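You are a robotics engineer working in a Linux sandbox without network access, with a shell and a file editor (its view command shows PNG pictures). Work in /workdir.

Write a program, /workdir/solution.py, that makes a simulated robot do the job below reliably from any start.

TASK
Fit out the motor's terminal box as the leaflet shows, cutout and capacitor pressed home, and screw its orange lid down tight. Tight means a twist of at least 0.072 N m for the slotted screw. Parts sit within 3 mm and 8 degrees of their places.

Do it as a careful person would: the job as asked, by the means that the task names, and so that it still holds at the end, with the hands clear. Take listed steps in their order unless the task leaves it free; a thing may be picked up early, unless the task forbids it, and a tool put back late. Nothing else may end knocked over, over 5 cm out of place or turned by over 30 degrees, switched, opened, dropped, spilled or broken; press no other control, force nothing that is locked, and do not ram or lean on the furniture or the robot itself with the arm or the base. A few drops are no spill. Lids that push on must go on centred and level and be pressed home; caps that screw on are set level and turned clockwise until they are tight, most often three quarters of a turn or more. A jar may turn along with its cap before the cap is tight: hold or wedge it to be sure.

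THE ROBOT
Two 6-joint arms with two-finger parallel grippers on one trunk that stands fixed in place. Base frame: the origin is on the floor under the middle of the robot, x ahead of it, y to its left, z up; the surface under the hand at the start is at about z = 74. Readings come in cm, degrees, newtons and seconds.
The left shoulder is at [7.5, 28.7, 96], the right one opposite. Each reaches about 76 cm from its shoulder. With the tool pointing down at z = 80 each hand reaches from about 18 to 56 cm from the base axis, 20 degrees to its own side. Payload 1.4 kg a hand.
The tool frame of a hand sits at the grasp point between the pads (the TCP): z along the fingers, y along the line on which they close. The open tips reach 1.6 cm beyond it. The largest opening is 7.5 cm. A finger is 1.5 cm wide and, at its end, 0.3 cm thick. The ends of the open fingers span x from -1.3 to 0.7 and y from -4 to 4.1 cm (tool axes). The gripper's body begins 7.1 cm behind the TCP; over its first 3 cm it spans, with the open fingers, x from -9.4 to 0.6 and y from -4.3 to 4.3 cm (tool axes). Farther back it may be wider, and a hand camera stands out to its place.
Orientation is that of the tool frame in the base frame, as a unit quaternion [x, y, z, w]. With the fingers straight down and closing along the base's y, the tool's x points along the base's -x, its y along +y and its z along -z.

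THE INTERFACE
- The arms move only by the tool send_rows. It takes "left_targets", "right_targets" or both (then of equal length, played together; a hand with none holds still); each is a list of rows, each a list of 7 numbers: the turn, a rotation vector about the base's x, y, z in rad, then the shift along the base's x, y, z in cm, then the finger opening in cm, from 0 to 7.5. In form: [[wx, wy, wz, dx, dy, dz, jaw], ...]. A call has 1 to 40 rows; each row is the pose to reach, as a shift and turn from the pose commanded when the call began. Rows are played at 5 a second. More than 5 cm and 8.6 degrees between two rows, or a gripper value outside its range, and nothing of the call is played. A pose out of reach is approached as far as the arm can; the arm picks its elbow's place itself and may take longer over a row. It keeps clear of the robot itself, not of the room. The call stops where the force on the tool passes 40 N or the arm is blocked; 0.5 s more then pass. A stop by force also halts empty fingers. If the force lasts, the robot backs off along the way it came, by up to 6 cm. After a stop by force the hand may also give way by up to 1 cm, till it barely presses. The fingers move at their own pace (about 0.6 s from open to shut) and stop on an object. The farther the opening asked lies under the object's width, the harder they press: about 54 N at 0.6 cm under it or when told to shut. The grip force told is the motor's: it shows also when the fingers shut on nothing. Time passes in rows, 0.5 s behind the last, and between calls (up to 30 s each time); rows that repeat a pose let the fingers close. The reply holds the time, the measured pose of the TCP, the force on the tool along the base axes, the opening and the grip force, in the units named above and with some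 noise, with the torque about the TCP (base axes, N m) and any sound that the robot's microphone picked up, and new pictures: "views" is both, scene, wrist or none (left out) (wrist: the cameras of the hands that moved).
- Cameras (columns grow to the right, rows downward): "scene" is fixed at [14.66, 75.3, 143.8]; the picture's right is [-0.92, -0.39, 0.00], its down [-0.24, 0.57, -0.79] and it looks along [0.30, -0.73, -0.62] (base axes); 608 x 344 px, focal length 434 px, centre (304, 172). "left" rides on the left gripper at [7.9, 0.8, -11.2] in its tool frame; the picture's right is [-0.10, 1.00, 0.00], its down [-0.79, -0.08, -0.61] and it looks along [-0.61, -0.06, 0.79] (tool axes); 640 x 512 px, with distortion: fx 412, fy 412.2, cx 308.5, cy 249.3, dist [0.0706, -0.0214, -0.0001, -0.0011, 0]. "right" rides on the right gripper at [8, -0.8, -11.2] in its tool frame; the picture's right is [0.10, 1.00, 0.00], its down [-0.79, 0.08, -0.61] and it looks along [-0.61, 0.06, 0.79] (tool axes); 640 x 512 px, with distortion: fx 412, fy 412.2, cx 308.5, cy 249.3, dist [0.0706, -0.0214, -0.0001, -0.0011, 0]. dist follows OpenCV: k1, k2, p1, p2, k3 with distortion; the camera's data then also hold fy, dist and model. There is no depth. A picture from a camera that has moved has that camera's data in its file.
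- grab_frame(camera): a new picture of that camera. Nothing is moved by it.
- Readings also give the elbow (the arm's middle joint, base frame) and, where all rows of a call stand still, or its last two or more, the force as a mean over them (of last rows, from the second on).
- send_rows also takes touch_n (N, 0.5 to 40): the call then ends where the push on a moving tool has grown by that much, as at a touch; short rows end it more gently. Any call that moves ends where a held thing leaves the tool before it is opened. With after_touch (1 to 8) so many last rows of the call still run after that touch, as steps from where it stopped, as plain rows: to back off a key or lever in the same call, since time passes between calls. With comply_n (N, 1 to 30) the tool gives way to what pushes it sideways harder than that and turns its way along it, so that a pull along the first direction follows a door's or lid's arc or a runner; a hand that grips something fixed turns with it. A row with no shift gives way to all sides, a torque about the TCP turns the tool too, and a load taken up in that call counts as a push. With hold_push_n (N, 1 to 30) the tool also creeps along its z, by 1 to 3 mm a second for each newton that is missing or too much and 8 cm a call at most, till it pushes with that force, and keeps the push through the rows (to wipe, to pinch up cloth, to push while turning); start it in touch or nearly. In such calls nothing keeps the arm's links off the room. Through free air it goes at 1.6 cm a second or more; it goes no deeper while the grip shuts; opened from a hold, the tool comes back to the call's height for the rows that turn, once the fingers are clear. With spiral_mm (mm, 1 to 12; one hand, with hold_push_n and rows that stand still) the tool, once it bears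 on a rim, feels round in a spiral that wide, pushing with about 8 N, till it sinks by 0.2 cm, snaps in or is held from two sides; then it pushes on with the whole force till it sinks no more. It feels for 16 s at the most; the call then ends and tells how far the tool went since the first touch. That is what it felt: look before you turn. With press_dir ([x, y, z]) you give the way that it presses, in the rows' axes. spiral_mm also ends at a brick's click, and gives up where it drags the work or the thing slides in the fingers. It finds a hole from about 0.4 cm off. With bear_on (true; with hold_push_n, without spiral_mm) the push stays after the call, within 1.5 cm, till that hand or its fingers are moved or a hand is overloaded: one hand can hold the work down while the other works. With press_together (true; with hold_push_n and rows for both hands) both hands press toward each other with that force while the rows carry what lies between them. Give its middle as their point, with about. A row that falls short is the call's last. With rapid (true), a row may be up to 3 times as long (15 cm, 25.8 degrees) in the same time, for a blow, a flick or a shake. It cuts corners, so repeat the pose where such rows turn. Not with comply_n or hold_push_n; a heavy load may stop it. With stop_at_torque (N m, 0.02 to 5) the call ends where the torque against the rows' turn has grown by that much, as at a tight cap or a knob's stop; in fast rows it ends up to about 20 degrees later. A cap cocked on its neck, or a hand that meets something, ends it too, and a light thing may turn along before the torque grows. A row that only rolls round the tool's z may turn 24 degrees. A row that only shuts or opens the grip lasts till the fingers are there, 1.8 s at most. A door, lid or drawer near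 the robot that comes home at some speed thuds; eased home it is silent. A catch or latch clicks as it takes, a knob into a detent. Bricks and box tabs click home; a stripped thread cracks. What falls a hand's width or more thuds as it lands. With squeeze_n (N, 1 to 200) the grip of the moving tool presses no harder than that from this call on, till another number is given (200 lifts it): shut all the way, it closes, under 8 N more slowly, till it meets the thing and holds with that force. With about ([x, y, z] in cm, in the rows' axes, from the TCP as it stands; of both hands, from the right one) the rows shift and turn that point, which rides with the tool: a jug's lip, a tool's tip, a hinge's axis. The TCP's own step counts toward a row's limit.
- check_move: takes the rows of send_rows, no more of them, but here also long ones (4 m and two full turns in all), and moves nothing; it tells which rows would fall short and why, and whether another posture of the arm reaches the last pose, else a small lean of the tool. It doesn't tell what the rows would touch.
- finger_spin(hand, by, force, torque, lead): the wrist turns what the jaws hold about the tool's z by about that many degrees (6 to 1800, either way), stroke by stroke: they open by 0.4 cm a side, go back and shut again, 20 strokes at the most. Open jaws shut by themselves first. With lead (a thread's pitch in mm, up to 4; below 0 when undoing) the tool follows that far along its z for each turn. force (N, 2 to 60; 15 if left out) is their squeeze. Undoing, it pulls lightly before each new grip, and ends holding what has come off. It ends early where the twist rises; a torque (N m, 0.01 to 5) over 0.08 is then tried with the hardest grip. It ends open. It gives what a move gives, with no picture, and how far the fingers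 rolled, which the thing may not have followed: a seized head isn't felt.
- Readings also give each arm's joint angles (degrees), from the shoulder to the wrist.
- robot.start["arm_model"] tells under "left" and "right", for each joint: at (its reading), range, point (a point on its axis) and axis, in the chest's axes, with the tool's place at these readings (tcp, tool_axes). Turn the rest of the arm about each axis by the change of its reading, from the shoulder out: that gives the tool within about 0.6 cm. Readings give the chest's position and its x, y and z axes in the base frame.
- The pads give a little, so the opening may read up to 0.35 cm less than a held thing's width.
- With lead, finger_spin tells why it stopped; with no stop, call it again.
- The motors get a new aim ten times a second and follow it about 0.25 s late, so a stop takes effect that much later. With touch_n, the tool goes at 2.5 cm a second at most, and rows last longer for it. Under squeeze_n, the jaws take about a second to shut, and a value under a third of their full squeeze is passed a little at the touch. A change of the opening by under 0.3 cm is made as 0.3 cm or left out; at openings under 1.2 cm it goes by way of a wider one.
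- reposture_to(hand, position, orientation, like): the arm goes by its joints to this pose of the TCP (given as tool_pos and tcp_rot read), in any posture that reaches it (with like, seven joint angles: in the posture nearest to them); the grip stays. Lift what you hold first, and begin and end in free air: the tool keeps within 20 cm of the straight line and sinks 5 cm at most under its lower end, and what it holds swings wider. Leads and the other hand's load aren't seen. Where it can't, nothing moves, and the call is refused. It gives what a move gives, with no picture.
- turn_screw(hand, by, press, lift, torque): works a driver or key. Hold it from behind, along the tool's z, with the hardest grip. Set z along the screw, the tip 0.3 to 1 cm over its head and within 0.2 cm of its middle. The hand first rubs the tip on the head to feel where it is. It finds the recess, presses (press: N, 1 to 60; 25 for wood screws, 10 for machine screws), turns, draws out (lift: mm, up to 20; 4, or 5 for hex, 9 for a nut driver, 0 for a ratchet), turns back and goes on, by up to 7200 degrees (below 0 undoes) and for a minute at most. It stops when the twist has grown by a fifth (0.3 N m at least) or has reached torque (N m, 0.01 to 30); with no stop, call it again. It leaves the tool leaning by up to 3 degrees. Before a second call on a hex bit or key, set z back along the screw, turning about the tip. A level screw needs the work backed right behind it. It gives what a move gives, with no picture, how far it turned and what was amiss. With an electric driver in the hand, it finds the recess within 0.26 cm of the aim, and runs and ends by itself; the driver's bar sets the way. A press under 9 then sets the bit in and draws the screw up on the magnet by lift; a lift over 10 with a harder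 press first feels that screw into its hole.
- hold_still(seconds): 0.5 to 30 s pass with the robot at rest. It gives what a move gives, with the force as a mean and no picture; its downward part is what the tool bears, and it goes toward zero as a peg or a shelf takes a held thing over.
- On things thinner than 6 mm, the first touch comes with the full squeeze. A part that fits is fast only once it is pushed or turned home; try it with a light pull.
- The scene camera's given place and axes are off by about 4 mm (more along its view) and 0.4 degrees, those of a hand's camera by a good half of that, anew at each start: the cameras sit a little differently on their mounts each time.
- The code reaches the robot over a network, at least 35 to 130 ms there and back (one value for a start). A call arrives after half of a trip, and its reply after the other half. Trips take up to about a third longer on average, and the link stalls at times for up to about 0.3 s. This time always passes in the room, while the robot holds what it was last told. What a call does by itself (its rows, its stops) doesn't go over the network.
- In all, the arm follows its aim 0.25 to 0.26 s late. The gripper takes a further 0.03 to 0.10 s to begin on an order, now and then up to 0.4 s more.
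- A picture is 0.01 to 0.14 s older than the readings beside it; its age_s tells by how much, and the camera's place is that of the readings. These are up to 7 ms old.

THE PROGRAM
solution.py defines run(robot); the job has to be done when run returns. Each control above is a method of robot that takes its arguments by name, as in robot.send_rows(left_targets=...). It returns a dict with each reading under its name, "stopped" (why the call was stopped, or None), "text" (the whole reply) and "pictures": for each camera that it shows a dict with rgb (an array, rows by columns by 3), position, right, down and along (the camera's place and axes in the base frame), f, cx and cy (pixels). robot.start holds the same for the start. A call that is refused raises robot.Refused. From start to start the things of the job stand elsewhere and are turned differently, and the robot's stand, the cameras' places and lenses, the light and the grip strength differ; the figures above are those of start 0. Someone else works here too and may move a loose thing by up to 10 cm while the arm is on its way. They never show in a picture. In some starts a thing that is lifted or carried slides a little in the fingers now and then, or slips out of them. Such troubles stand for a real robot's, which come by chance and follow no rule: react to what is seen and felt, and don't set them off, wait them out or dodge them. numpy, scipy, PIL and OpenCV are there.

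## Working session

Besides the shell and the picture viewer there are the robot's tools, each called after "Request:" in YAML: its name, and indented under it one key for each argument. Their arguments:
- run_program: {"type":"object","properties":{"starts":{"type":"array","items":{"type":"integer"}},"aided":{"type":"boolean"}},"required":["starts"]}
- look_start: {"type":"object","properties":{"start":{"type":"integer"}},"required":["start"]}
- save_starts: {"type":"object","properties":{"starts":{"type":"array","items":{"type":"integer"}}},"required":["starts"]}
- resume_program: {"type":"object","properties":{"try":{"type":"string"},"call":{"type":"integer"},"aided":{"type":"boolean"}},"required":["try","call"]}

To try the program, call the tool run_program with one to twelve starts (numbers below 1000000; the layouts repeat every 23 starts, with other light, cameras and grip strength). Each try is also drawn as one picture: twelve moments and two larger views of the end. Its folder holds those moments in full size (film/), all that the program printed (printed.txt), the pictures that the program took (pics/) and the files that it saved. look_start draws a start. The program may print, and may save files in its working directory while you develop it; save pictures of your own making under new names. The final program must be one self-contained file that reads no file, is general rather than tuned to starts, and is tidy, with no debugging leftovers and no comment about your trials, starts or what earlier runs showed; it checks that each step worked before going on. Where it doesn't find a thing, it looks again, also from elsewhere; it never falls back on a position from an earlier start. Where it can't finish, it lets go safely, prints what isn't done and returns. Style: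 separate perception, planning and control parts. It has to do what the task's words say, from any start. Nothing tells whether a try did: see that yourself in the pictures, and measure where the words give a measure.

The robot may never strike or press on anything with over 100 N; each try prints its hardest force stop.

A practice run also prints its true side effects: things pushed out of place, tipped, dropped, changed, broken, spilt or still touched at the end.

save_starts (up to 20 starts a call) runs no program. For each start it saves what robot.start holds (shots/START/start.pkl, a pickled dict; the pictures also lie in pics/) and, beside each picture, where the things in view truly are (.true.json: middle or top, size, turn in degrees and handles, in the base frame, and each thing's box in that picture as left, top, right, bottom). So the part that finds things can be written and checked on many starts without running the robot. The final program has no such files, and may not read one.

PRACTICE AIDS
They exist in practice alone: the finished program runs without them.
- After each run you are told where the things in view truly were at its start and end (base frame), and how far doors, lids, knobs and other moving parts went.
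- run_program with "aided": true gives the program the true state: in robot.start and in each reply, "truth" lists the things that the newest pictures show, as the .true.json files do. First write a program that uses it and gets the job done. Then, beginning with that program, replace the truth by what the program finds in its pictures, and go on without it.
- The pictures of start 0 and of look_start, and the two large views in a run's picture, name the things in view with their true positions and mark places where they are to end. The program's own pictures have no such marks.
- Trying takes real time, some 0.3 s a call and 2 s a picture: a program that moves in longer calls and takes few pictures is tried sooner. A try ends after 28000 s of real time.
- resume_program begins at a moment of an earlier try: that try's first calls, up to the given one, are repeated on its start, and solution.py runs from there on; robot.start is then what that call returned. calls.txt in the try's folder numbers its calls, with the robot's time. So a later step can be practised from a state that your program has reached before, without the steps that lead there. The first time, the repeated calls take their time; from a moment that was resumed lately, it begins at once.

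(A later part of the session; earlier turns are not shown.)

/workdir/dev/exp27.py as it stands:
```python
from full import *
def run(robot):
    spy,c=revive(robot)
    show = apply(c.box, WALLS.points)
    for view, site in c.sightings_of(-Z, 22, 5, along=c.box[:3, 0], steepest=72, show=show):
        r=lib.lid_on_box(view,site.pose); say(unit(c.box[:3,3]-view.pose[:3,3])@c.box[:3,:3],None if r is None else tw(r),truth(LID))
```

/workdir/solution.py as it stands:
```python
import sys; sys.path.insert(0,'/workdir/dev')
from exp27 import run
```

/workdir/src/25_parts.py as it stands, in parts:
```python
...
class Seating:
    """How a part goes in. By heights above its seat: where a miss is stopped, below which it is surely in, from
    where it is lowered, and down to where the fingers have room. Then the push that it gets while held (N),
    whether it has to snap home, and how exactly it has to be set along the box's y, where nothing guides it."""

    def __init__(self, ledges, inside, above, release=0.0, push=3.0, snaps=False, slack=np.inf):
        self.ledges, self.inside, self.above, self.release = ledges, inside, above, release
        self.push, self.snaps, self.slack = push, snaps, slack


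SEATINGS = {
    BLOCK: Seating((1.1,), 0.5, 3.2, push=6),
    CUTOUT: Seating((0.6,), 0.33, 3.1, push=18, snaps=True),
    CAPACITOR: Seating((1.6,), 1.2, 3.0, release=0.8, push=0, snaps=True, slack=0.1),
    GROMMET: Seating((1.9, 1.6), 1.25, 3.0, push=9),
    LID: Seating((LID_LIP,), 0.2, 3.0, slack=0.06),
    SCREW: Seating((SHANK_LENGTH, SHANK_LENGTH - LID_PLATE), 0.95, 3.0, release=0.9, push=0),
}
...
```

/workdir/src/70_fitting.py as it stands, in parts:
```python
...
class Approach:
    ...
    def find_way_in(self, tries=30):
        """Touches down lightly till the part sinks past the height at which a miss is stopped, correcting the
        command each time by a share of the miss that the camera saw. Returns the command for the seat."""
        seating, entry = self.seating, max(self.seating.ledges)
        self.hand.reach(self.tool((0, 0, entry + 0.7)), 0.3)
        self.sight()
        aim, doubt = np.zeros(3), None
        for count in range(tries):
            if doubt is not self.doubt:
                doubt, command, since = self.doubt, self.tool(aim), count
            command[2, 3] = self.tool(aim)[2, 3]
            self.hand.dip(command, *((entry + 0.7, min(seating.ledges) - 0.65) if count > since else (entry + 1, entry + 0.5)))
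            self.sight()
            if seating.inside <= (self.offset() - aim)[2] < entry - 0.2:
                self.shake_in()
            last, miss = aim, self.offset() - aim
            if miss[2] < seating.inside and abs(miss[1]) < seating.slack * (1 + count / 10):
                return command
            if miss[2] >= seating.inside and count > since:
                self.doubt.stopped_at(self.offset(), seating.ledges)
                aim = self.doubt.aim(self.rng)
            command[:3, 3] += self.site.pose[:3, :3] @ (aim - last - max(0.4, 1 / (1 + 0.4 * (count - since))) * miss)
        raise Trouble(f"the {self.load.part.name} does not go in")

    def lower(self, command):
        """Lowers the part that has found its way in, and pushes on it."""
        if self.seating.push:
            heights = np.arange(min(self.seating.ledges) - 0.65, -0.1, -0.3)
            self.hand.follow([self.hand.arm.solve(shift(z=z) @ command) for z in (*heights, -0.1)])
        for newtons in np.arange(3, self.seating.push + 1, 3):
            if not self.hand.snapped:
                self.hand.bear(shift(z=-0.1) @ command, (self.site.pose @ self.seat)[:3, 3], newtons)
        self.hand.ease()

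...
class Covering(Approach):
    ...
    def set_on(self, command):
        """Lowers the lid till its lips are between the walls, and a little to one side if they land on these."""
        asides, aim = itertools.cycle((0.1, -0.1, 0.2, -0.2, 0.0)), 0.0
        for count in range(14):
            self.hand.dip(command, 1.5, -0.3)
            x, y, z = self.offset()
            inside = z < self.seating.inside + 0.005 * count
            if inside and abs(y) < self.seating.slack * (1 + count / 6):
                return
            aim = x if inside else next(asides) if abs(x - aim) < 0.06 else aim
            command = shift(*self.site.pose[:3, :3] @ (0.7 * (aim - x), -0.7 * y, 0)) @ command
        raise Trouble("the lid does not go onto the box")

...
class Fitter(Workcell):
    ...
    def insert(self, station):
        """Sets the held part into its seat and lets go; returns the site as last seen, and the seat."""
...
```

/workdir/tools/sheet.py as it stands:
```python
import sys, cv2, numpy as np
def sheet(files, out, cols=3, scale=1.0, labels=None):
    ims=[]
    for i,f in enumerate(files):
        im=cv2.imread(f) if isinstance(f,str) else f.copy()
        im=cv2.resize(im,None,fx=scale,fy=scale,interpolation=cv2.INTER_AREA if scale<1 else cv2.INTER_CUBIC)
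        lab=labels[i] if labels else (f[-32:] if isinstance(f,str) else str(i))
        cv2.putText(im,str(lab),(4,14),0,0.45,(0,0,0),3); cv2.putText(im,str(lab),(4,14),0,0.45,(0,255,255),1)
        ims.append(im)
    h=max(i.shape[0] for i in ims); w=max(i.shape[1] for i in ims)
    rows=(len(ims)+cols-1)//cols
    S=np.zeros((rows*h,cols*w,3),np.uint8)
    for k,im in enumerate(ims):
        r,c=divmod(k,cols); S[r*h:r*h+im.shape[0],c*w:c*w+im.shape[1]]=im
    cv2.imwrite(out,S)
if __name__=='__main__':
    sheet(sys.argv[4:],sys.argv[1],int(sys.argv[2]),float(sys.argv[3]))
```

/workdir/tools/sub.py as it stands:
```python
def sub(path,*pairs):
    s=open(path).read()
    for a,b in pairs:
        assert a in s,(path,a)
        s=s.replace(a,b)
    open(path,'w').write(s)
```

```bash
cd /workdir; sed -n 1,330p src/40_planning.py
```

```text
# ======================================================================================
# Planning: what is in the way, free paths, viewpoints, grasps and regrasps.
# ======================================================================================

FAR, BENCH_SPARE, BENCH_RISE = 4.0, 1.2, 2.5
STROKE_OPENING, STROKE_LIFT = 1.8, 1.5
JOINT_REACH = np.array([40.0, 40.0, 35.0, 22.0, 16.0, 10.0])


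class Obstacle:
    """A cuboid whose edges along its z may be rounded, as far as to a cylinder."""

    def __init__(self, pose, half, rounding=0.0):
        self.pose, self.half, self.rounding = pose, np.array(half, float), rounding
        self.extent = np.abs(pose[:3, :3]) @ self.half

    def distance(self, points):
        out = np.abs((points - self.pose[:3, 3]) @ self.pose[:3, :3]) - self.half
        section = out[:, :2] + self.rounding
        side = np.linalg.norm(np.maximum(section, 0), axis=1) + np.minimum(section.max(1), 0) - self.rounding
        return np.hypot(np.maximum(side, 0), np.maximum(out[:, 2], 0)) + np.minimum(np.maximum(side, out[:, 2]), 0)


def bounds(pose, points):
    low, high = np.min(points, 0), np.max(points, 0)
    return Obstacle(pose @ frame(pos=(low + high) / 2), (high - low) / 2)


def part_obstacles(part, pose):
    if part is CAPACITOR:
        return [Obstacle(pose @ frame(rx(90), (0, -0.2, 0)), (1.5, 1.5, 3.1), 1.5)]
    return [bounds(pose, solid) for solid in part.shape.solids] if part is LID else [bounds(pose, part.shape.points)]


def motor_obstacles(box):
    def barrel(y0, y1, radius):
        return Obstacle(box @ frame(rx(90), (0, (y0 + y1) / 2, -8.3)), (radius, radius, (y1 - y0) / 2), radius)

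    things = [barrel(-7, 7, 5.7), barrel(7, 10, 5.0), barrel(-9.6, -7, 3.6), barrel(-11.8, -9, 0.8)]
    things += [bounds(box, MOTOR_FOOT)] + [bounds(box, s) for s in BOX.solids]
    things += [Obstacle(box @ shift(x, y, -1.2), (0.6, 0.6, 1.2), 0.6) for x, y, _ in HOLES]
    things += [bounds(box, cuboid(-0.9, 0.9, -1.1, 1.1, -0.6, 0) + SOCKET)]
    for side in (-1, 1):
        things += [bounds(box, cuboid(x - 0.25, x + 0.25, side, side * 1.8, 0, 2.1) + CLIPS) for x in (-1.65, 1.65)]
    return things


STAND = [
    bounds(np.eye(4), PLATFORM.points),
    Obstacle(shift(-3, 0, 130), (4, 4, 42), 4),
    Obstacle(shift(5, 0, 60), (9, 9, 27), 9),
]


def ball_grid(xs, ys, z, radius):
    return [(x, y, z, radius) for x in xs for y in ys]


def hand_balls(name, opening):
    """Spheres (x, y, z, radius) in the tool's frame that stand for the fingers, the gripper and its camera."""
    sections, balls = np.vstack([FINGER, FINGER_ROOT[1:]])[::-1], []
    for z in (1.37, 1.0, 0.55, 0.0, -0.7, -1.5, -2.4, -3.5, -4.8, -6.2):
        back, front, thick = (np.interp(z, sections[:, 0], sections[:, k]) for k in (1, 2, 3))
        count = int(np.ceil((front - back - thick) / max(0.45, 0.9 * thick))) + 1
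        xs = np.linspace(back + thick / 2, front - thick / 2, count)
        balls += ball_grid(xs, np.array([-1, 1]) * (opening + thick) / 2, z, thick / 2 * (1 if z > -1 else 1.25))
    balls += ball_grid(np.linspace(-8.3, -0.5, 4), np.linspace(-3.3, 3.3, 4), -8.5, 1.9)
    camera = CAMERA_MOUNT[name][:3, 3] - CAMERA_MOUNT[name][:3, 2]
    balls += [(*camera, 2.4), (-4.4, 0, -12.5, 3.7), (-4.4, 0, -16.6, 4.0)]
    return np.array(balls + ball_grid((0.8, 2.8, 4.8), (camera[1] / 2,), -12.0, 1.1))


def carried_balls(part, grip):
    axes = [np.linspace(a, b, int((b - a) / 1.6) + 2) for a, b in zip(part.low, part.high)]
    points = np.stack(np.meshgrid(*axes), -1).reshape(-1, 3)
    return np.c_[apply(grip, points), np.full(len(points), 0.1)]


def place_balls(arm, postures, balls):
    """Centres and radii of the hand's spheres and then the arm's, for an array of postures."""
    tool, axes, joints = arm.chain(postures)
    shoulder, elbow, pitch, wrist = (joints[:, k] for k in (1, 2, 3, 4))
    links = [wrist + 4.5 * axes[:, 4], pitch] + [pitch + t * (elbow - pitch) for t in (0.2, 0.4, 0.6, 0.8, 1)]
    links += [shoulder + t * (elbow - shoulder) for t in (0.7, 0.45, 0.2)]
    radii = np.r_[balls[:, 3], 3.3, 4.5, 4, 4, 4.5, 5, 5, 4, 4, 4]
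    return np.concatenate([apply(tool, balls[:, :3]), np.stack(links, 1)], 1), radii


def arm_obstacles(arm, posture, opening):
    """An arm at rest, for the other one to keep away from."""
    tool, _, joints = arm.chain(posture)
    things = [bounds(tool, cuboid(-9.4, 1, -3 - opening / 2, 3 + opening / 2, -20, TIP_Z))]
    things += [bounds(tool, cuboid(0, 11, -3, 3, -14.5, -9.5))]
    for a, b in zip(joints[1:4], joints[2:5]):
        turn = Rotation.align_vectors([b - a], [Z])[0].as_matrix()
        things.append(Obstacle(frame(turn, (a + b) / 2), (5.5, 5.5, np.linalg.norm(b - a) / 2 + 5), 5.5))
    return things


class Space:
    """The room in which one arm may move."""

    def __init__(self, arm, obstacles, floor=TABLE_Z):
        self.arm, self.name, self.obstacles, self.floor = arm, arm.name, STAND + list(obstacles), floor

    def distance(self, points, reach):
        """How far points are from the nearest obstacle, where that is less than reach."""
        gap = np.full(len(points), float(reach))
        low, high = points.min(0) - reach, points.max(0) + reach
        for thing in self.obstacles:
            centre = thing.pose[:3, 3]
            if np.all(centre + thing.extent > low) and np.all(centre - thing.extent < high):
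                near = np.flatnonzero(np.abs(points[:, 2] - centre[2]) < thing.extent[2] + reach)
                near = near[np.all(np.abs(points[near, :2] - centre[:2]) < thing.extent[:2] + reach, 1)]
                gap[near] = np.minimum(gap[near], thing.distance(points[near]))
        return gap

    def gaps(self, postures, balls):
        """The clearance of each of the hand's spheres, then of the arm's, for each posture."""
        centres, radii = place_balls(self.arm, postures, balls)
        gap = self.distance(centres.reshape(-1, 3), FAR + 5).reshape(centres.shape[:2])
        gap = np.minimum(gap, centres[..., 2] - self.floor)
        hand = slice(0, len(balls))
        for own in (centres[:, -1:], centres[:, -2:-1], centres[:, -3:-2], self.arm.base - 2 * Z):
            gap[:, hand] = np.minimum(gap[:, hand], np.linalg.norm(centres[:, hand] - own, axis=2) - 5.5)
        return np.minimum(gap - radii, FAR)[:, :-1]

    def clearance(self, postures, balls):
        return self.gaps(np.atleast_2d(postures), balls).min(1)

    def strain(self, postures):
        """A cost that grows towards the joints' limits and a straight elbow; infinite beyond them."""
        room = self.arm.room(postures)
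        bend = np.degrees(postures[..., 2] - JOINT_LOW[2])
        cost = (np.maximum(12 - room, 0) / 6) ** 2 + (np.maximum(30 - bend, 0) / 15) ** 2
        return np.where(room > 3, cost, np.inf)

    def work_cost(self, tools, opening, touch=0.1):
        """The cost of working at these tool poses; only the fingertips may come as close as touch."""
        postures = self.arm.solve(tools)
        cost = self.strain(postures)
        open_ = np.flatnonzero(np.isfinite(cost))
        if len(open_):
            balls = hand_balls(self.name, opening)
            need = np.r_[np.interp(balls[:, 2], (-7, -2, 0.5), (0.6, 0.3, touch)), np.full(9, 1.0)]
            spare = (self.gaps(postures[open_], balls) - need) / (need + 0.3 - touch)
            least = spare.min(1)
            cost[open_] += np.where(least > 0, 1.5 * np.maximum(1 - least, 0) ** 2, np.inf)
        return cost


def resampled(path, step):
    """Postures at even steps along a path, with its two ends."""
    way = np.r_[0, np.cumsum(np.linalg.norm(np.diff(path, axis=0) * JOINT_REACH, axis=1))]
    at = np.linspace(0, way[-1], int(way[-1] / step) + 2)
    return np.stack([np.interp(at, way, angles) for angles in np.transpose(path)], 1)


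def between(a, b):
    return resampled([a, b], 1.5)[1:]


class Route:
    """The search for postures from start to goal that keep a margin, except near these two."""

    def __init__(self, space, start, goal, balls, margin, rng):
        self.space, self.balls, self.margin, self.rng = space, balls, margin, rng
        self.ends = np.array([start, goal])
        self.at_ends = space.clearance(self.ends, balls) - 0.15

    def free_count(self, steps):
        """How many of these postures are free before the first that is not."""
        away = np.linalg.norm((steps[:, None] - self.ends) * JOINT_REACH, axis=2)
        need = np.minimum(self.margin, (self.at_ends + 0.06 * self.margin * away).min(1))
        for begin in range(0, len(steps), 12):
            blocked = self.space.clearance(steps[begin : begin + 12], self.balls) < need[begin : begin + 12]
            if blocked.any():
                return begin + blocked.argmax()
        return len(steps)

    def grow(self, tree, target):
        """Extends a tree of paths towards a posture; returns the share of the way that it got."""
        path = min(tree, key=lambda p: np.linalg.norm((p[-1] - target) * JOINT_REACH))
        steps = between(path[-1], target)
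        count = self.free_count(steps)
        if count:
            tree.append(np.vstack([path, steps if count == len(steps) else steps[: count * 2 // 3 + 1]]))
        return count / len(steps)

    def straightened(self, path):
        """A path with as few detours of any joint as random short cuts leave."""
        for _ in range(80):
            i, j = np.sort(np.clip(self.rng.integers(-5, len(path) + 5, 2), 0, len(path) - 1))
            joints = self.rng.random(6) < self.rng.choice([0.3, 0.7, 1.0])
            if j - i > 2 and joints.any():
                cut = resampled(np.where(joints, np.linspace(path[i], path[j], j - i + 1), path[i : j + 1]), 1.5)
                if self.free_count(cut) == len(cut):
                    path = np.vstack([path[:i], cut, path[j + 1 :]])
        return path

    def find(self, rounds):
        trees = [[end[None]] for end in self.ends]
        if self.grow(trees[0], self.ends[1]) == 1:
            return self.ends
        low, high = self.space.arm.limits()
        low, high = np.minimum(low + 0.07, self.ends.min(0)), np.maximum(high - 0.07, self.ends.max(0))
        for k in range(rounds):
            own, other, spread = trees[k % 2], trees[1 - k % 2], self.rng.choice([0.15, 0.4, 0.9])
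            target = np.clip(self.ends[k % 2] + self.rng.normal(0, spread, 6) - (0, spread, 0, 0, 0, 0), low, high)
            if self.grow(own, target) > 0 and self.grow(other, own[-1][-1]) == 1:
                return resampled(self.straightened(np.vstack([trees[0][-1], trees[1][-1][-2::-1]])), 2.8)
        return None


def plan_path(space, start, goal, balls, rng):
    for margin, rounds in ((3.0, 120), (1.8, 250), (0.9, 400)):
        path = Route(space, start, goal, balls, margin, rng).find(rounds)
        if path is not None:
            return path
    return None


Grasps = collections.namedtuple("Grasps", "tool width cost")


@functools.lru_cache(maxsize=None)
def all_grasps(part):
    """All ways to hold a part: the tool's pose in the part's frame, the width and a cost for each."""
    tools, widths, costs = [], [], []
    for rank, (axis, width, centres) in enumerate(part.holds):
        across = unit(np.cross(axis, X if axis[1] else Y))
        for side in (axis, -axis):
            turns = np.array([np.cross(side, across), side, across]).T @ ry(np.arange(0, 360, 5))
            for off_centre, centre in enumerate(centres):
                for shallow, (x, z) in enumerate(part.pads):
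                    tools.append(frame(turns, centre - turns @ (x, 0, z)))
                    widths += [width] * len(turns)
                    costs += [0.3 * rank + 0.4 * shallow + 0.6 * (off_centre > 0)] * len(turns)
    return Grasps(np.vstack(tools), np.array(widths), np.array(costs))


def lean_cost(tools):
    """Upright tools are preferred, and those whose camera looks down on the work."""
    lean = np.degrees(np.arccos(np.clip(-tools[..., 2, 2], -1, 1)))
    sight = np.degrees(np.arccos(np.clip(0.5 * tools[..., 2, 0] - 0.866 * tools[..., 2, 2], -1, 1)))
    return np.where(lean < 66, (lean / 40) ** 2 + (sight / 65) ** 4, np.inf)


class Station:
    """A pose at which a part is taken or left, with the jaws' spare opening and the height to come from."""

    def __init__(self, pose, spare, rise, touch=0.1):
        self.pose, self.spare, self.rise, self.touch = pose, spare, rise, touch

    def rough_costs(self, space, grasps):
        tools = self.pose @ grasps.tool
        cost = lean_cost(tools)
        open_ = np.flatnonzero(np.isfinite(cost))
        cost[open_] += space.strain(space.arm.solve(tools[open_]))
        return cost

    def costs(self, space, grasps, wanted):
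        """The cost of each wanted grasp here, with the straight way up from it."""
        cost = np.where(wanted, self.rough_costs(space, grasps), np.inf)
        for width in np.unique(grasps.width):
            opening = min(width + self.spare, FULL_OPENING)
            for height, weight in ((0, 1.0), (self.rise, 0.3), (self.rise / 3, 0.0)):
                open_ = np.flatnonzero(np.isfinite(cost) & (grasps.width == width))
                more = space.work_cost(shift(z=height) @ self.pose @ grasps.tool[open_], opening, self.touch)
                cost[open_] += np.where(np.isfinite(more), weight * np.minimum(more, 99), np.inf)
        return cost


def on_bench(part, pose):
    return Station(pose, BENCH_SPARE, BENCH_RISE, -0.05 if part is SCREW else 0.15)


def bench_stops(part, rests, space, clutter, box, count=12):
    """Stations at some free places of the bench that are easy to reach, in every direction that fits."""
    steps, core = np.arange(-36, 37, 2), min(part.radius, part.high[0] + 1.5)
    places = np.array([(x, y, 0) for x in steps for y in steps]) + (*box[:2, 3], TABLE_Z + 1)
    places = places[clutter.bare_around(places, int(core) + 3)]
    room = space.distance(places, 20)
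    reach = np.min([np.linalg.norm((places - base)[:, :2], axis=1) for base in ARM_BASE.values()], 0)
    merit = np.where(room > core + 1.5, np.minimum(room - core, 10) - 0.3 * np.abs(reach - 35), -np.inf)
    poses, body = [], carried_balls(part, np.eye(4))[:, :3]
    for _ in range(count):
        if np.isfinite(merit).any():
            place = places[merit.argmax()]
            merit[np.linalg.norm(places - place, axis=1) < 7] = -np.inf
            poses += [part.resting(rest, place, yaw) for yaw in range(0, 360, 30) for rest in rests]
    return [on_bench(part, pose) for pose in poses if space.distance(apply(pose, body), 3).min() > 1.5]


class Move:
    """One pick and place: by which hand, with which grasp, and whereto. The jaws come with the tool at a pose in
    the part's frame; if that is askew, they turn the part as they shut and it ends with another grip."""

    def __init__(self, hand, tool, width, target, final, cost):
        self.hand, self.tool, self.width, self.target, self.final, self.cost = hand, tool, width, target, final, cost
        self.grip, self.opening, self.askew, self.sink = inverse(tool), min(width + BENCH_SPARE, FULL_OPENING), False, 0.0


def plan_moves(part, source, goals, stops, spaces, bias=0.0):
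    """The cheapest chain of moves from a station to one of the goals, by way of stops on the bench if needed."""
    grasps = all_grasps(part)
    own = np.tile(grasps.cost + 4.0, len(spaces))
    everything = np.ones(len(own), bool)

    def exact(station, wanted):
        return np.concatenate([station.costs(s, grasps, w) for s, w in zip(spaces, np.split(wanted, len(spaces)))])

    def move(column, target, final, cost):
        hand, index = divmod(column, len(grasps.cost))
        return Move(spaces[hand].name, grasps.tool[index], grasps.width[index], target, final, cost)

    take = exact(source, everything) + own + bias
    at_goals = np.array([exact(goal, everything) for goal in goals])
    leave = 2 * at_goals.min(0)
    if not (np.isfinite(take).any() and np.isfinite(leave).any()):
        return None
    column = int(np.argmin(take + leave))
    best = [move(column, goals[at_goals[:, column].argmin()], True, (take + leave)[column])]
    if best[0].cost < take.min() + leave.min() + 4.0:
        return best
    stops = stops()
    table = np.array([np.concatenate([s.rough_costs(space, grasps) for space in spaces]) for s in stops])
    checked = np.zeros(len(stops), bool)
```

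```bash
cd /workdir; sed -n 330,543p src/40_planning.py
```

```text
    checked = np.zeros(len(stops), bool)
    for most in (2, 3, 4):
        while len(stops):
            held, rested = [take], []
            for _ in range(most - 1):
                rested.append((held[-1] + table).min(1))
                held.append((rested[-1][:, None] + table).min(0) + own)
            column = int(np.argmin(held[-1] + leave))
            cost = (held[-1] + leave)[column]
            if not cost < best[0].cost:
                break
            moves, used = [move(column, goals[at_goals[:, column].argmin()], True, cost)], []
            for before, at_stop in zip(held[-2::-1], rested[::-1]):
                used.append(int(np.argmin(at_stop + table[:, column])))
                column = int(np.argmin(before + table[used[-1]]))
                moves.insert(0, move(column, stops[used[-1]], False, cost))
            if checked[used].all():
                best = moves
                break
            for row in set(used):
                if not checked[row]:
                    table[row], checked[row] = exact(stops[row], np.isfinite(table[row])), True
        if np.isfinite(best[0].cost):
            return best
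    return None


def skewed_pinches(thing, space, width, rng, count=25000):
    """Random ways to pinch a lying part askew with the fingertips clear of the bench: the tool's poses, the
    grips that the part ends with, and their costs."""
    part, grasps = thing.part, all_grasps(thing.part)
    level = np.flatnonzero((grasps.width == width) & (np.abs((thing.pose @ grasps.tool)[:, 2, 1]) < 0.3))
    if not len(level):
        return (np.zeros((0, 4, 4)),) * 2 + (np.zeros(0),)
    chosen = rng.choice(level, count)
    square, (tilt, yaw) = thing.pose @ grasps.tool[chosen], rng.uniform(-1, 1, (2, count))
    facing, pivot = rz(heading(square[:, :3, 1].T)), apply(square, [Z])[:, 0]
    most = (18, 28) if part is LID else (58, 50)
    turn = rz(most[1] * yaw) @ facing @ ry(most[0] * tilt) @ np.swapaxes(facing, 1, 2)
    tools = frame(turn, pivot) @ frame(pos=-pivot) @ square
    lowest = apply(tools, finger_shape(width).points)[..., 2].min(1)
    back = frame(pos=np.outer(np.maximum(TABLE_Z - lowest, 0) / np.minimum(tools[:, 2, 2], -0.1), Z))
    tools, grips = tools @ back, inverse(grasps.tool[chosen] @ back)
    depth = apply(grips, part.holds[0][2][:1])[:, 0, 2] * (part is not LID)
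    cost = grasps.cost[chosen] + 5 * tilt**2 + 5 * yaw**2 + 8 * np.maximum(depth - 1.2, 0) + lean_cost(tools) / 2
    keep = np.flatnonzero((depth < TIP_Z + 0.1) & np.isfinite(cost))
    cost = cost[keep] + space.strain(space.arm.solve(tools[keep]))
    keep, cost = keep[np.argsort(cost)], np.sort(cost)
    return tools[keep][np.isfinite(cost)], grips[keep][np.isfinite(cost)], cost[np.isfinite(cost)]


def plan_fetch(thing, stops, spaces, rng):
    """A move that brings a part which cannot be gripped squarely to a better place on the bench; or None."""
    options = []
    for space, width in itertools.product(spaces, np.unique(all_grasps(thing.part).width)):
        tools, grips, cost = (column[:2500] for column in skewed_pinches(thing, space, width, rng))
        cost = cost + space.work_cost(tools, width, -0.05)
        crowded = Space(space.arm, space.obstacles + part_obstacles(thing.part, thing.pose))
        for opening in np.unique(np.minimum(width + np.array([1.2, 1.8, 2.6]), FULL_OPENING)):
            sink = (opening - width) / 2 * np.abs(tools[:, 2, 1])
            total = cost + opening - width
            for height in (0.3, BENCH_RISE):
                open_ = np.isfinite(total)
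                total[open_] += crowded.work_cost(frame(pos=np.outer(sink[open_] + height, Z)) @ tools[open_], opening, 0.25) / 2
            options += [(total[k], space, tools[k], grips[k], width, opening, sink[k]) for k in np.argsort(total)[:8]]
    for cost, space, tool, grip, width, opening, sink in sorted(options, key=first):
        stop = easiest_stop(stops, space, grip, width) if np.isfinite(cost) else None
        if stop:
            move = Move(space.name, inverse(thing.pose) @ shift(z=sink) @ tool, width, stop, False, cost)
            move.grip, move.opening, move.askew, move.sink = grip, opening, True, sink
            return move
    return None


def easiest_stop(stops, space, grip, width):
    """The station at which a part that is held like this is best set down, upright if possible; or None."""
    grasp = Grasps(inverse(grip)[None], np.array([width]), [0])
    costs = [stop.costs(space, grasp, True)[0] + 3 * (stop.pose[2, 2] < 0.9) for stop in stops]
    return stops[int(np.argmin(costs))] if np.isfinite(costs).any() else None


def viewpoints(space, target, distances, rng, steepest, judge=None, count=5000, keep=300):
    """Postures from which the hand's camera has a free view of a point, each with a cost; judge may add to
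    the costs of the camera's poses."""
    slant, around, spin = steepest * np.sqrt(rng.random(count)), *rng.uniform(0, 360, (2, count))
    camera = rz(around) @ ry(180 - slant) @ rz(spin)
    sight = camera @ unit(Z - 0.27 * Y)
    distance = rng.uniform(*distances, count)
    eyes = target - sight * distance[:, None]
    postures = space.arm.solve(frame(camera, eyes) @ inverse(CAMERA_MOUNT[space.name]))
    cost = space.strain(postures) + (np.degrees(np.arccos(-sight[:, 2])) / steepest) ** 2 + distance / distances[1]
    cost += judge(frame(camera, eyes)) if judge else 0
    keep = np.argsort(cost)[: min(keep, np.isfinite(cost).sum())]
    if not len(keep):
        return postures[:0], cost[:0]
    postures, cost, eyes = postures[keep], cost[keep], eyes[keep]
    way = target + (eyes - target)[:, None] * np.linspace(0.2, 1, 12)[:, None]
    in_sight = space.distance(way.reshape(-1, 3), 2).reshape(len(eyes), -1).min(1) > 1.2
    good = in_sight & (space.clearance(postures, hand_balls(space.name, FULL_OPENING)) > 2.5)
    return postures[good], cost[good]


def spread_out(postures, cost, count, used=()):
    """Some of the postures, as unlike each other and the used ones as can be had cheaply."""
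    chosen = list(used)
    for _ in range(min(count, len(postures))):
        apart = np.linalg.norm(postures[:, None] - np.array(chosen), axis=2).min(1) if chosen else 0
        chosen.append(postures[np.argmax(apart - 0.25 * cost)])
    return chosen[len(used) :]


def tour(postures, start):
    left = list(postures)
    while left:
        start = left.pop(int(np.argmin(np.linalg.norm((np.array(left) - start) * JOINT_REACH, axis=1))))
        yield start


def in_sight(view, camera, points, box):
    """Which points on the bench a camera with this view's lens would show clearly."""
    local, eye = apply(inverse(camera), points), camera[:3, 3]
    distance = np.linalg.norm(local, axis=1)
    clear = (local[:, 2] > 1) & (distance < 55) & (eye[2] - points[:, 2] > 0.55 * distance)
    clear &= view.sees(view.lens(local), 20)
    into_box = inverse(box)
    clear[clear] = ~PLATFORM.hides(points[clear], eye, -1.5)
    clear[clear] = ~MOTOR.hides(apply(into_box, points[clear]), apply(into_box, [eye])[0], -1.5)
    return clear


def plan_sweep(spaces, lenses, views, points, box, rng, times=2, most=16):
    """Postures for each arm from which, together with the views so far, the points are all seen often enough."""
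    wanted = np.full(len(points), times) - sum(in_sight(view, view.pose, points, box).astype(int) for view in views)
    options = []
    for space in spaces:
        postures = np.radians(rng.uniform((-110, -45, 40, 0, -50, -110), (110, 55, 130, 85, 50, 110), (2500, 6)))
        postures = postures[space.strain(postures) < 1]
        postures = postures[space.clearance(postures, hand_balls(space.name, FULL_OPENING)) > 2.5][:350]
        cameras = space.arm.forward(postures) @ CAMERA_MOUNT[space.name]
        options += [(space.name, q, in_sight(lenses[space.name], c, points, box)) for q, c in zip(postures, cameras)]
    chosen = {space.name: [] for space in spaces}
    for _ in range(most):
        gains = np.array([seen for _, _, seen in options]) @ np.maximum(wanted, 0) ** 2
        if gains.max() < 6:
            break
        name, posture, seen = options.pop(int(gains.argmax()))
        chosen[name].append(posture)
        wanted = wanted - seen
    return chosen


def fingertips(tilt):
    """The pose of a leaning tool whose fingertips rest on the origin, with their pads' lowest part above it."""
    rot = DOWN @ ry(tilt)
    corners = np.array([(x, 0, z) for z, *edges, _ in FINGER[:2] for x in edges]) @ rot.T
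    along = np.interp(tilt, (-45, -20, -8, 0, 8, 20, 43), (0.57, 0.4, 0.2, 0, -0.3, -0.5, -0.8))
    pad = rot @ (along, 0, np.interp(tilt, (20, 43), (TIP_Z, 1.2)))
    return frame(rot, (-pad[0], 0, -corners[:, 2].min()))


def plan_press(spaces, top, newtons, opening):
    """The arm and the tool's pose for pressing on a pose's origin; None if there is none. Fingers that are
    not shut stand on both sides of its y axis."""
    yaws = [yaw for yaw in range(0, 360, 10) if not opening or abs(wrap(yaw - 90, 180)) <= 30]
    tools = top @ np.array([frame(rz(yaw)) @ fingertips(tilt) for yaw in yaws for tilt in range(-40, 31, 5)])
    point, options = top[:3, 3], []
    for space in spaces:
        postures = space.arm.solve(tools)
        give = space.arm.give(postures, point, newtons)
        cost = lean_cost(tools) + space.strain(postures + give) + 3 * np.linalg.norm(give, axis=1)
        for height in (0.3, 3.0):
            cost += space.work_cost(shift(z=height) @ tools, opening)
        options.append((cost.min(), space.name, tools[cost.argmin()]))
    cost, name, tool = min(options, key=first)
    return (name, tool) if np.isfinite(cost) else None


def plan_strokes(spaces, hole):
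    """The arm and the tool's poses for the longest clockwise turn of a screw's head; None if it is too short."""
    yaws, options = np.arange(720, 0, -5), [(10, None)]
    for space in spaces:
        for tilt in range(-70, 46, 5):
            tools = frame(rz(yaws), hole) @ fingertips(tilt)
            cost = sum(space.work_cost(shift(z=z) @ tools[:72], STROKE_OPENING, 0.1) for z in (0.3, STROKE_LIFT))
            smooth = np.abs(np.diff(space.arm.solve(tools), axis=0, prepend=0)).max(1) < 0.3
            runs, count = ndimage.label(np.tile(np.isfinite(cost), 2) & smooth)
            for run in (np.flatnonzero(runs == k + 1)[:40] for k in range(count)):
                merit = 5 * (len(run) - 1) / (1 + 0.02 * cost[run % 72].mean() + 0.1 * (tilt > 0) + 0.03 * max(-45 - tilt, 0))
                options.append((merit, (space.name, tools[run])))
    return max(options, key=first)[1]


class Doubt:
    """Guesses at how far a held part truly is from where the pictures put it, which is least sure along the line
    of sight. Each touch-down that is stopped makes some of them less likely."""

    def __init__(self, sight, rng, count=2500):
        self.errors = rng.normal(0, 0.04, (count, 3)) + 0.11 * rng.standard_t(3, (count, 1)) * sight
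        self.weights = np.full(count, 1 / count)

    def stopped_at(self, offset, ledges):
        truly = offset + self.errors
        aside = np.linalg.norm(truly[:, :2], axis=1)
        on_ledge = sum(np.exp(-0.5 * ((truly[:, 2] - ledge) / 0.06) ** 2) for ledge in ledges)
        jammed = (truly[:, 2] < max(ledges)) & (aside < 0.2)
        self.weights *= (0.15 + ramp(aside, 0.03, 0.12)) * on_ledge + 0.08 * jammed + 0.004
        self.weights /= self.weights.sum()

    def aim(self, rng):
        """The seeming offset at which the part most likely is right over its seat."""
        tried = self.errors[rng.choice(len(self.errors), 150, p=self.weights)]
        near = np.exp(-np.sum((tried[:, None, :2] - self.errors[:, :2]) ** 2, 2) / (2 * 0.06**2)) * self.weights
        best = near[near.sum(1).argmax()]
        return -best @ self.errors / best.sum()
```

```bash
cd /workdir; python - <<'EOF'
import sys; sys.path.insert(0,'tools')
from sub import sub
sub('src/25_parts.py',('''    """How a part goes in. By heights above its seat: where a miss is stopped, below which it is surely in, from
    where it is lowered, and down to where the fingers have room. Then the push that it gets while held (N),
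    whether it has to snap home, and how exactly it has to be set along the box's y, where nothing guides it."""

    def __init__(self, ledges, inside, above, release=0.0, push=3.0, snaps=False, slack=np.inf):
        self.ledges, self.inside, self.above, self.release = ledges, inside, above, release
''','''    """How a part goes in. By heights above its seat: where a miss is stopped, below which it is surely in, down
    to where a trial is commanded, from where it is lowered, and down to where the fingers have room. Then the
    push that it gets while held (N), whether it has to snap home, and how exactly it has to be set along the
    box's y, where nothing guides it."""

    def __init__(self, ledges, inside, trial, above, release=0.0, push=3.0, snaps=False, slack=np.inf):
        self.ledges, self.inside, self.trial, self.above, self.release = ledges, inside, trial, above, release
'''),("Seating((1.1,), 0.5, 3.2,","Seating((1.1,), 0.5, 0.45, 3.2,"),("Seating((0.6,), 0.33, 3.1,","Seating((0.6,), 0.33, -0.05, 3.1,"),
("Seating((1.6,), 1.2, 3.0,","Seating((1.6,), 1.2, 0.95, 3.0,"),("Seating((1.9, 1.6), 1.25, 3.0,","Seating((1.9, 1.6), 1.25, 0.95, 3.0,"),
("Seating((LID_LIP,), 0.2, 3.0,","Seating((LID_LIP,), 0.2, -0.3, 3.0,"),("LID_PLATE), 0.95, 3.0,","LID_PLATE), 0.98, 0.6, 3.0,"))
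sub('src/70_fitting.py',("*((entry + 0.7, min(seating.ledges) - 0.65) if count","*((entry + 0.7, seating.trial) if count"),
("np.arange(min(self.seating.ledges) - 0.65, -0.1, -0.3)","np.arange(self.seating.trial, -0.1, -0.3)"),
("self.hand.dip(command, 1.5, -0.3)","self.hand.dip(command, 1.5, self.seating.trial)"))
EOF
sed -i 's/from exp27 import run/from full import run/' solution.py; cd dev; python -c "import lib"
```

```text
(no output)
```

Request:
resume_program:
  try: "060_start1"
  call: 301
  aided: true

```text
start 1: the program ran to its end; ended at 2186 s after 715 calls; force stops 0; side effects: none; picture: runs/062_start1/film.png
truly, at the start (base frame, cm): terminal block middle [44.2, 11.0, 74.7], turned 164.0 degrees; cable grommet middle [33.9, 17.0, 74.9], turned -128.0 degrees; hooded box lid middle [55.5, -29.0, 75.7], turned -15.0 degrees; thermal cutout middle [41.8, 15.8, 74.9], turned 120.0 degrees; run capacitor middle [54.6, 12.2, 75.5], turned 17.0 degrees; slotted screw middle [40.0, -4.2, 74.3], turned 103.0 degrees; slotted screw middle [34.6, 3.1, 74.3], turned 158.0 degrees; slotted screw middle [30.1, -29.0, 74.4], turned 37.0 degrees; slotted screw middle [30.6, -12.5, 74.3], turned -106.0 degrees; open pump motor middle [50.5, -5.9, 81.3], turned -90.0 degrees; flat screwdriver middle [60.0, 18.2, 85.3], turned -86.0 degrees
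truly, at the end (base frame, cm): hooded box lid middle [50.6, -5.1, 89.9], turned 90.0 degrees; slotted screw middle [55.0, -10.5, 88.5], turned -77.0 degrees; slotted screw middle [46.4, -10.6, 88.5], turned -93.0 degrees; slotted screw middle [46.2, 0.4, 88.5], turned -173.0 degrees; blue wound pole middle [40.1, -50.0, 76.8], turned 0.0 degrees; yellow wound pole middle [40.1, -57.0, 76.8], turned 0.0 degrees; red wound pole middle [40.1, -64.0, 76.8], turned 0.0 degrees; blue wound pole middle [47.1, -50.0, 76.8], turned 0.0 degrees; yellow wound pole middle [47.1, -57.0, 76.8], turned 0.0 degrees; cross screwdriver middle [57.7, -50.5, 84.8], turned -107.0 degrees; red wound pole middle [47.1, -64.0, 76.8], turned 0.0 degrees
5:594 6:660 7:725 8:787 FAIL set screw 4: there is no room to set the screw down 10:1187 FAIL tighten the screw in hole 4: there is no screw in this hole 12:1567 13:2176 cpu 59
14 ['306:the lid is no longer where it was', '489:there is no room to set the screw down', '491:there is no room to set the screw down', '591:stopped in row 11 (right hand): the torque g', '598:stopped in row 5 (right hand): the torque gr', '605:stopped in row 4 (right hand): the torque gr', '611:there is no screw in this hole', '613:there is no room to set the screw down']
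```

```bash
cd /workdir; ls runs | tail -3; grep -v "hold \[" runs/062_start1/log.txt | cut -c1-230 | head -150
```

```text
060_start16
061_start10
062_start1
[301 t=508] ===== put the lid on
[303 t=513] PLAN lid [ 55.51 -28.94] rest 0 score 0.81 right final lean -25 cost 6.8  true ([55.5, -29.0, 75.7], 0, -15.0)
 again None
[306 t=520] TROUBLE the lid is no longer where it was
Trying again: the lid is no longer where it was.
[313 t=534] LOST lid [ 55.51 -28.94] ([57.5, -20.4, 75.7], 0, -12.0)
[315 t=537] stock [('lid', [58.0, -20.0])]
[317 t=539] PLAN lid [ 57.57 -20.31] rest 0 score 0.71 right final lean -20 cost 7.1  true ([57.5, -20.4, 75.7], 0, -12.0)
 again [-0.24 -0.2  -0.22 -0.25]
picked lid right w5.72 lean -20/-20 cost 7.1 [ 0.35 -0.    2.29] [ 0.73 -0.    2.57] 5.66
  grip change [0. 1. 0.] [ 0.38 -0.    0.28] goal
  lid off [-5.77 -0.42  2.49]
  332 aim 0 off [-5.77 -0.42  2.49] site 0.98 part 0.89 [0.73 2.56] (-5.6, -0.4, 3.8, 1, -180.0)
  lid off [-4.13 -0.35  2.58]
  335 aim 0 off [-4.13 -0.35  2.58] site 0.98 part 0.90 [0.73 2.56] (-4.0, -0.3, 3.8, 1, -180.0)
  lid off [-0.   -0.01  0.09]
  on [-0.12  0.46 -0.08  0.    0.01  0.09]
[348 t=594] lid_on_box [-0.06 -0.15 -0.16 -0.09  0.03  0.08] [(0.0, 0.0, 1.3, 0, -180.0)]
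CHECKPOINT s5 call 348 t=593.5
[348 t=594] ===== set screw 1
[350 t=598] PLAN screw [ 30.13 -11.71] rest 0 score 0.83 left final lean -36 cost 9.2  true ([30.6, -12.5, 74.3], 80, -106.0)
 again [-0.09 -0.21  0.31 -0.74]
  tips [0.43 0.29 1.03]
  tips [0.02 0.08 1.33]
picked screw left w0.92 lean -35/45 cost 9.2 [ 0.03 -0.    1.37] [ 0.05 -0.    1.34] 0.77
  grip change [0. 1. 0.] [ 0.02 -0.   -0.02] goal
  366 aim 0 off [-0.1  -0.12  3.13] site 0.97 part 0.86 [0.06 1.35] (-4.3, 5.4, 2.8, 3, -78.0)
  368 aim 0 off [-0.24 -0.14  2.56] site 0.98 part 0.92 [0.02 1.32] (-4.3, 5.5, 2.2, 3, -78.0)
  370 aim 0 off [-0.25 -0.18  2.19] site 0.93 part 0.92 [0.02 1.32] (-4.2, 5.5, 1.8, 7, -79.0)
  372 aim 0 off [0.27 0.05 2.33] site 0.96 part 0.87 [0.13 1.35] (-4.1, 5.5, 1.9, 12, -79.0)
  374 aim 0 off [-0.11 -0.18  2.29] site 0.97 part 0.90 [0.05 1.32] (-4.3, 5.3, 1.9, 4, -78.0)
  376 aim 0 off [0.31 0.22 0.92] site 0.94 part 0.73 [0.15 1.37] (-4.3, 5.5, 0.5, 0, -77.0)
[381 t=660] seated [-0.52 -1.61 -0.26 -0.04 -0.02 -0.16] [(-4.3, 5.5, 0.4, 0, -77.0)]
CHECKPOINT s6 call 381 t=659.6
[381 t=660] ===== set screw 2
[383 t=663] PLAN screw [34.57  2.32] rest 0 score 0.79 right final lean -36 cost 9.2  true ([34.6, 3.1, 74.3], 80, 158.0)
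 again [ 0.22 -0.2   0.36 -0.55]
  tips [0.11 0.24 1.27]
  tips [0.05 0.04 1.31]
picked screw right w0.92 lean -36/45 cost 9.2 [ 0.03 -0.    1.37] [ 0.05 -0.01  1.32] 0.77
  grip change [-0. 15. -0.] [ 0.02 -0.01 -0.05] goal
  399 aim 0 off [-0.26  0.16  3.13] site 0.95 part 1.00 [0.05 1.31] (-4.3, -5.5, 2.8, 14, 17.0)
  401 aim 0 off [-0.12 -0.02  2.31] site 0.92 part 1.00 [0.05 1.31] (-4.2, -5.7, 1.9, 14, 16.0)
  403 aim 0 off [ 0.03 -0.45  2.08] site 0.98 part 0.83 [0.05 1.32] (-4.0, -6.0, 1.8, 14, 16.0)
  405 aim 0 off [-0.04 -0.27  2.12] site 0.98 part 1.00 [0.03 1.3 ] (-4.1, -5.9, 1.9, 9, 16.0)
  407 aim 0 off [-0.11 -0.26  1.06] site 0.99 part 0.89 [-0.    1.26] (-4.2, -5.5, 0.8, 9, 16.0)
  413 aim 0 off [-0.16 -0.11  0.52] site 0.81 part 0.89 [-0.05  1.23] (-4.3, -5.4, 0.4, 6, 14.0)
[418 t=723] seated [ 0.42 -0.86  0.09 -0.11  0.02 -0.29] [(-4.3, -5.5, 0.4, 0, 17.0), (-4.3, 5.5, 0.4, 0, -77.0)]
[420 t=725] seated [ 0.07 -0.43 -0.13 -0.1  -0.03 -0.16] [(-4.3, -5.5, 0.4, 0, 17.0)]
CHECKPOINT s7 call 420 t=725.4
[420 t=725] ===== set screw 3
[424 t=737] PLAN screw [39.57 -4.2 ] rest 0 score 0.76 right final lean -41 cost 9.4  true ([40.0, -4.2, 74.3], 80, 103.0)
 again [-0.43  0.04  0.28 -0.33]
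  tips [0.43 0.29 1.01]
  tips [ 0.17 -0.    1.24]
picked screw right w0.92 lean -41/40 cost 9.4 [ 0.04 -0.    1.38] [0.09 0.   1.34] 0.77
  grip change [-0. -1. -0.] [ 0.04  0.   -0.04] goal
  438 aim 0 off [-0.3   0.34  3.23] site 0.87 part 0.93 [0.12 1.36] (-4.3, -5.5, 0.4, 0, 17.0)
  440 aim 0 off [ 0.01 -0.36  2.29] site 0.97 part 0.93 [0.12 1.36] (-4.3, -5.5, 0.4, 0, 17.0)
  442 aim 0 off [-0.09 -0.15  1.69] site 0.95 part 1.00 [0.12 1.36] (-4.3, -5.5, 0.4, 0, 17.0)
  444 aim 0 off [0.16 0.26 1.55] site 0.98 part 0.94 [0.11 1.35] (-4.3, -5.5, 0.4, 0, 17.0)
  446 aim [-0.   -0.01  0.09] off [-0.09 -0.02  1.09] site 0.98 part 1.00 [0.12 1.36] (-4.3, -5.5, 0.4, 0, 17.0)
  452 aim [-0.   -0.01  0.09] off [-0.18 -0.03  0.54] site 0.96 part 0.93 [0.11 1.36] (-4.3, -5.5, 0.4, 0, 17.0)
[457 t=787] seated [-0.35 -0.6   0.3   0.03  0.01 -0.25] [(4.3, -5.5, 0.4, 0, 17.0), (-4.3, -5.5, 0.4, 0, 17.0)]
CHECKPOINT s8 call 457 t=787.0
[457 t=787] ===== set screw 4
[459 t=791] PLAN screw [ 29.68 -29.39] rest 0 score 0.71 right stop [30.58  5.02] lean -1 cost 15.0  true ([30.1, -29.0, 74.4], 79, 37.0)
 again [ 0.    0.29 -0.11 -0.54]
  tips [0.01 0.17 1.05]
  tips [-0.1  -0.07  1.05]
picked screw right w0.92 lean 0/-1 cost 15.0 [-0.26 -0.    1.28] [-0.13 -0.02  1.1 ] 0.77
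[477 t=822] put down [30.62  4.94]
[479 t=826] PLAN screw [30.41  5.22] rest 0 score 1.00 right final lean -36 cost 10.9  true ([30.8, 5.2, 74.3], 80, 113.0)
 again [ 0.05 -0.1   0.3  -0.37]
  tips [0.55 0.26 0.94]
  tips [0.14 0.07 1.24]
picked screw right w0.92 lean -35/45 cost 10.9 [ 0.03 -0.    1.37] [0.18 0.01 1.32] 0.77
  grip change [ 0. 20. -0.] [ 0.15  0.01 -0.05] NO GOAL
[489 t=844] TROUBLE there is no room to set the screw down
[491 t=847] TROUBLE there is no room to set the screw down
While withdrawing: there is no room to set the screw down.
CHECKPOINT s9 call 493 t=856.1
[493 t=856] ===== tighten the screw in hole 1
[493 t=856] STROKES ('right', 180, -45)
  [494 t=861.8] heard: thud, thud
[591 t=1156] TROUBLE stopped in row 11 (right hand): the torque grew by the amount asked; the commanded pose is now the measured one
 -> (50.0, False) [0.4, -0.1]
[598 t=1167] TROUBLE stopped in row 5 (right hand): the torque grew by the amount asked; the commanded pose is now the measured one
 -> (20.0, True) [0.4, -0.1]
[605 t=1177] TROUBLE stopped in row 4 (right hand): the torque grew by the amount asked; the commanded pose is now the measured one
 -> (15.0, True) [0.4, -0.1]
[611 t=1187] head 0.06437673026766788 [(4.3, -5.5, 0.4, 0, 17.0), (-4.3, -5.5, -0.1, 0, -7.0), (-4.3, 5.5, 0.4, 0, -77.0)]
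CHECKPOINT s10 call 611 t=1187.3
[611 t=1187] ===== tighten the screw in hole 4
[611 t=1187] TROUBLE there is no screw in this hole
[613 t=1190] TROUBLE there is no room to set the screw down
While withdrawing: there is no room to set the screw down.
CHECKPOINT s11 call 615 t=1197.4
[615 t=1197] ===== tighten the screw in hole 2
[615 t=1197] STROKES ('left', 160, -45)
[721 t=1522] TROUBLE stopped in row 13 (left hand): the held thing left the tool; the commanded pose is now the measured one
 -> (0.0, False) [-0.1, 0.2]
[729 t=1541] TROUBLE stopped in row 15 (left hand): the torque grew by the amount asked; the commanded pose is now the measured one
 -> (0.0, True) [-0.1, -0.1]
[736 t=1554] TROUBLE stopped in row 7 (left hand): the torque grew by the amount asked; the commanded pose is now the measured one
 -> (20.0, True) [-0.1, -0.1]
[742 t=1567] head 0.07129725632147199 [(4.3, -5.5, 0.4, 0, 17.0), (-4.3, -5.5, -0.1, 0, -7.0), (-4.3, 5.5, -0.1, 0, -86.0)]
CHECKPOINT s12 call 742 t=1566.7
[742 t=1567] ===== tighten the screw in hole 3
[742 t=1567] STROKES ('right', 55, -45)
[999 t=2154] TROUBLE stopped in row 3 (right hand): the torque grew by the amount asked; the commanded pose is now the measured one
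 -> (5.0, True) [0.0, -0.1, -0.1]
[1006 t=2164] TROUBLE stopped in row 4 (right hand): the torque grew by the amount asked; the commanded pose is now the measured one
 -> (10.0, True) [-0.1, -0.1, -0.1]
[1012 t=2176] head 0.058624005234577226 [(4.3, -5.5, -0.1, 0, 12.0), (-4.3, -5.4, -0.1, 0, -4.0), (-4.3, 5.6, -0.1, 0, -84.0)]
CHECKPOINT s13 call 1012 t=2175.7
[1014 t=2178] TROUBLE there is no room to set the screw down
While withdrawing: there is no room to set the screw down.
```

```bash
cd /workdir; ls -l --time-style=full-iso runs/062_start1/*.ck runs/062_start1/log.txt runs/062_start1/solution.py runs/062_start1/film.png | awk '{print $7,$9}'; ls runs/062_start1/*_held.jpg; python tools/sheet.py tmp/c.jpg 5 0.8 runs/062_start1/{364,397,436,471,489}_held.jpg runs/062_start1/{366,376,399,407,413}_slotted.jpg 2>&1 | tail -1
```

```text
00:00:00.000000000 runs/062_start1/film.png
10:23:48.990746638 runs/062_start1/log.txt
09:52:03.210832224 runs/062_start1/s10.ck
09:52:10.602831892 runs/062_start1/s11.ck
10:03:05.398802486 runs/062_start1/s12.ck
10:23:46.818746735 runs/062_start1/s13.ck
09:38:03.626869929 runs/062_start1/s5.ck
09:39:04.422867199 runs/062_start1/s6.ck
09:40:18.978863851 runs/062_start1/s7.ck
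09:41:23.650860946 runs/062_start1/s8.ck
09:42:27.474858080 runs/062_start1/s9.ck
09:30:58.744902820 runs/062_start1/solution.py
runs/062_start1/326_held.jpg
runs/062_start1/363_held.jpg
runs/062_start1/396_held.jpg
runs/062_start1/435_held.jpg
runs/062_start1/469_held.jpg
runs/062_start1/489_held.jpg
```

```bash
cd /workdir; for r in runs/060_* runs/055_*; do echo $r $(ls -l --time-style=+%T $r/solution.py $r/*.ck | awk '{print $6}' | sort | tr '\n' ' ') $(grep -h CHECKPOINT $r/log.txt $r/printed.txt 2>/dev/null| sed 's/.*t=//' | tr '\n' ' '); done; nproc; python tools/sheet.py tmp/c.jpg 5 0.8 runs/062_start1/{363,396,435,469,489}_held.jpg runs/062_start1/{366,376,399,407,413}_slotted.jpg
```

```text
runs/060_start1 08:50:12 08:52:22 08:53:08 08:55:05 08:56:35 08:57:54 138.9 189.3 299.1 410.8 507.8
runs/060_start10 08:50:10 08:52:06 08:52:52 08:53:39 08:54:55 08:55:44 08:56:41 09:01:15 09:04:13 09:07:13 09:10:07 09:10:07 09:10:07 09:10:07 09:10:07 124.6 178.8 222.2 301.4 359.2 423.5 726.5 911.4 1095.3 1280.5 1280.5 1280.5 1280.5 1280.5
runs/060_start13 08:50:12 08:52:21 08:53:48 139.7 232.1
runs/060_start16 08:50:12 08:52:20 08:53:21 08:54:08 128.6 198.6 242.6
runs/055_start14 07:37:31 08:28:33 147.7
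runs/055_start15 07:37:32 08:28:35 136.4
runs/055_start16 07:37:32 08:28:36 131.0
runs/055_start17 07:37:16 08:28:37 125.5
runs/055_start18 07:37:31 08:28:38 128.3
runs/055_start19 07:37:16 08:28:39 138.6
runs/055_start20 07:37:16 08:28:40 123.6
runs/055_start21 07:37:43 08:28:42 134.5
runs/055_start22 07:37:16 08:28:42 124.2
2
```

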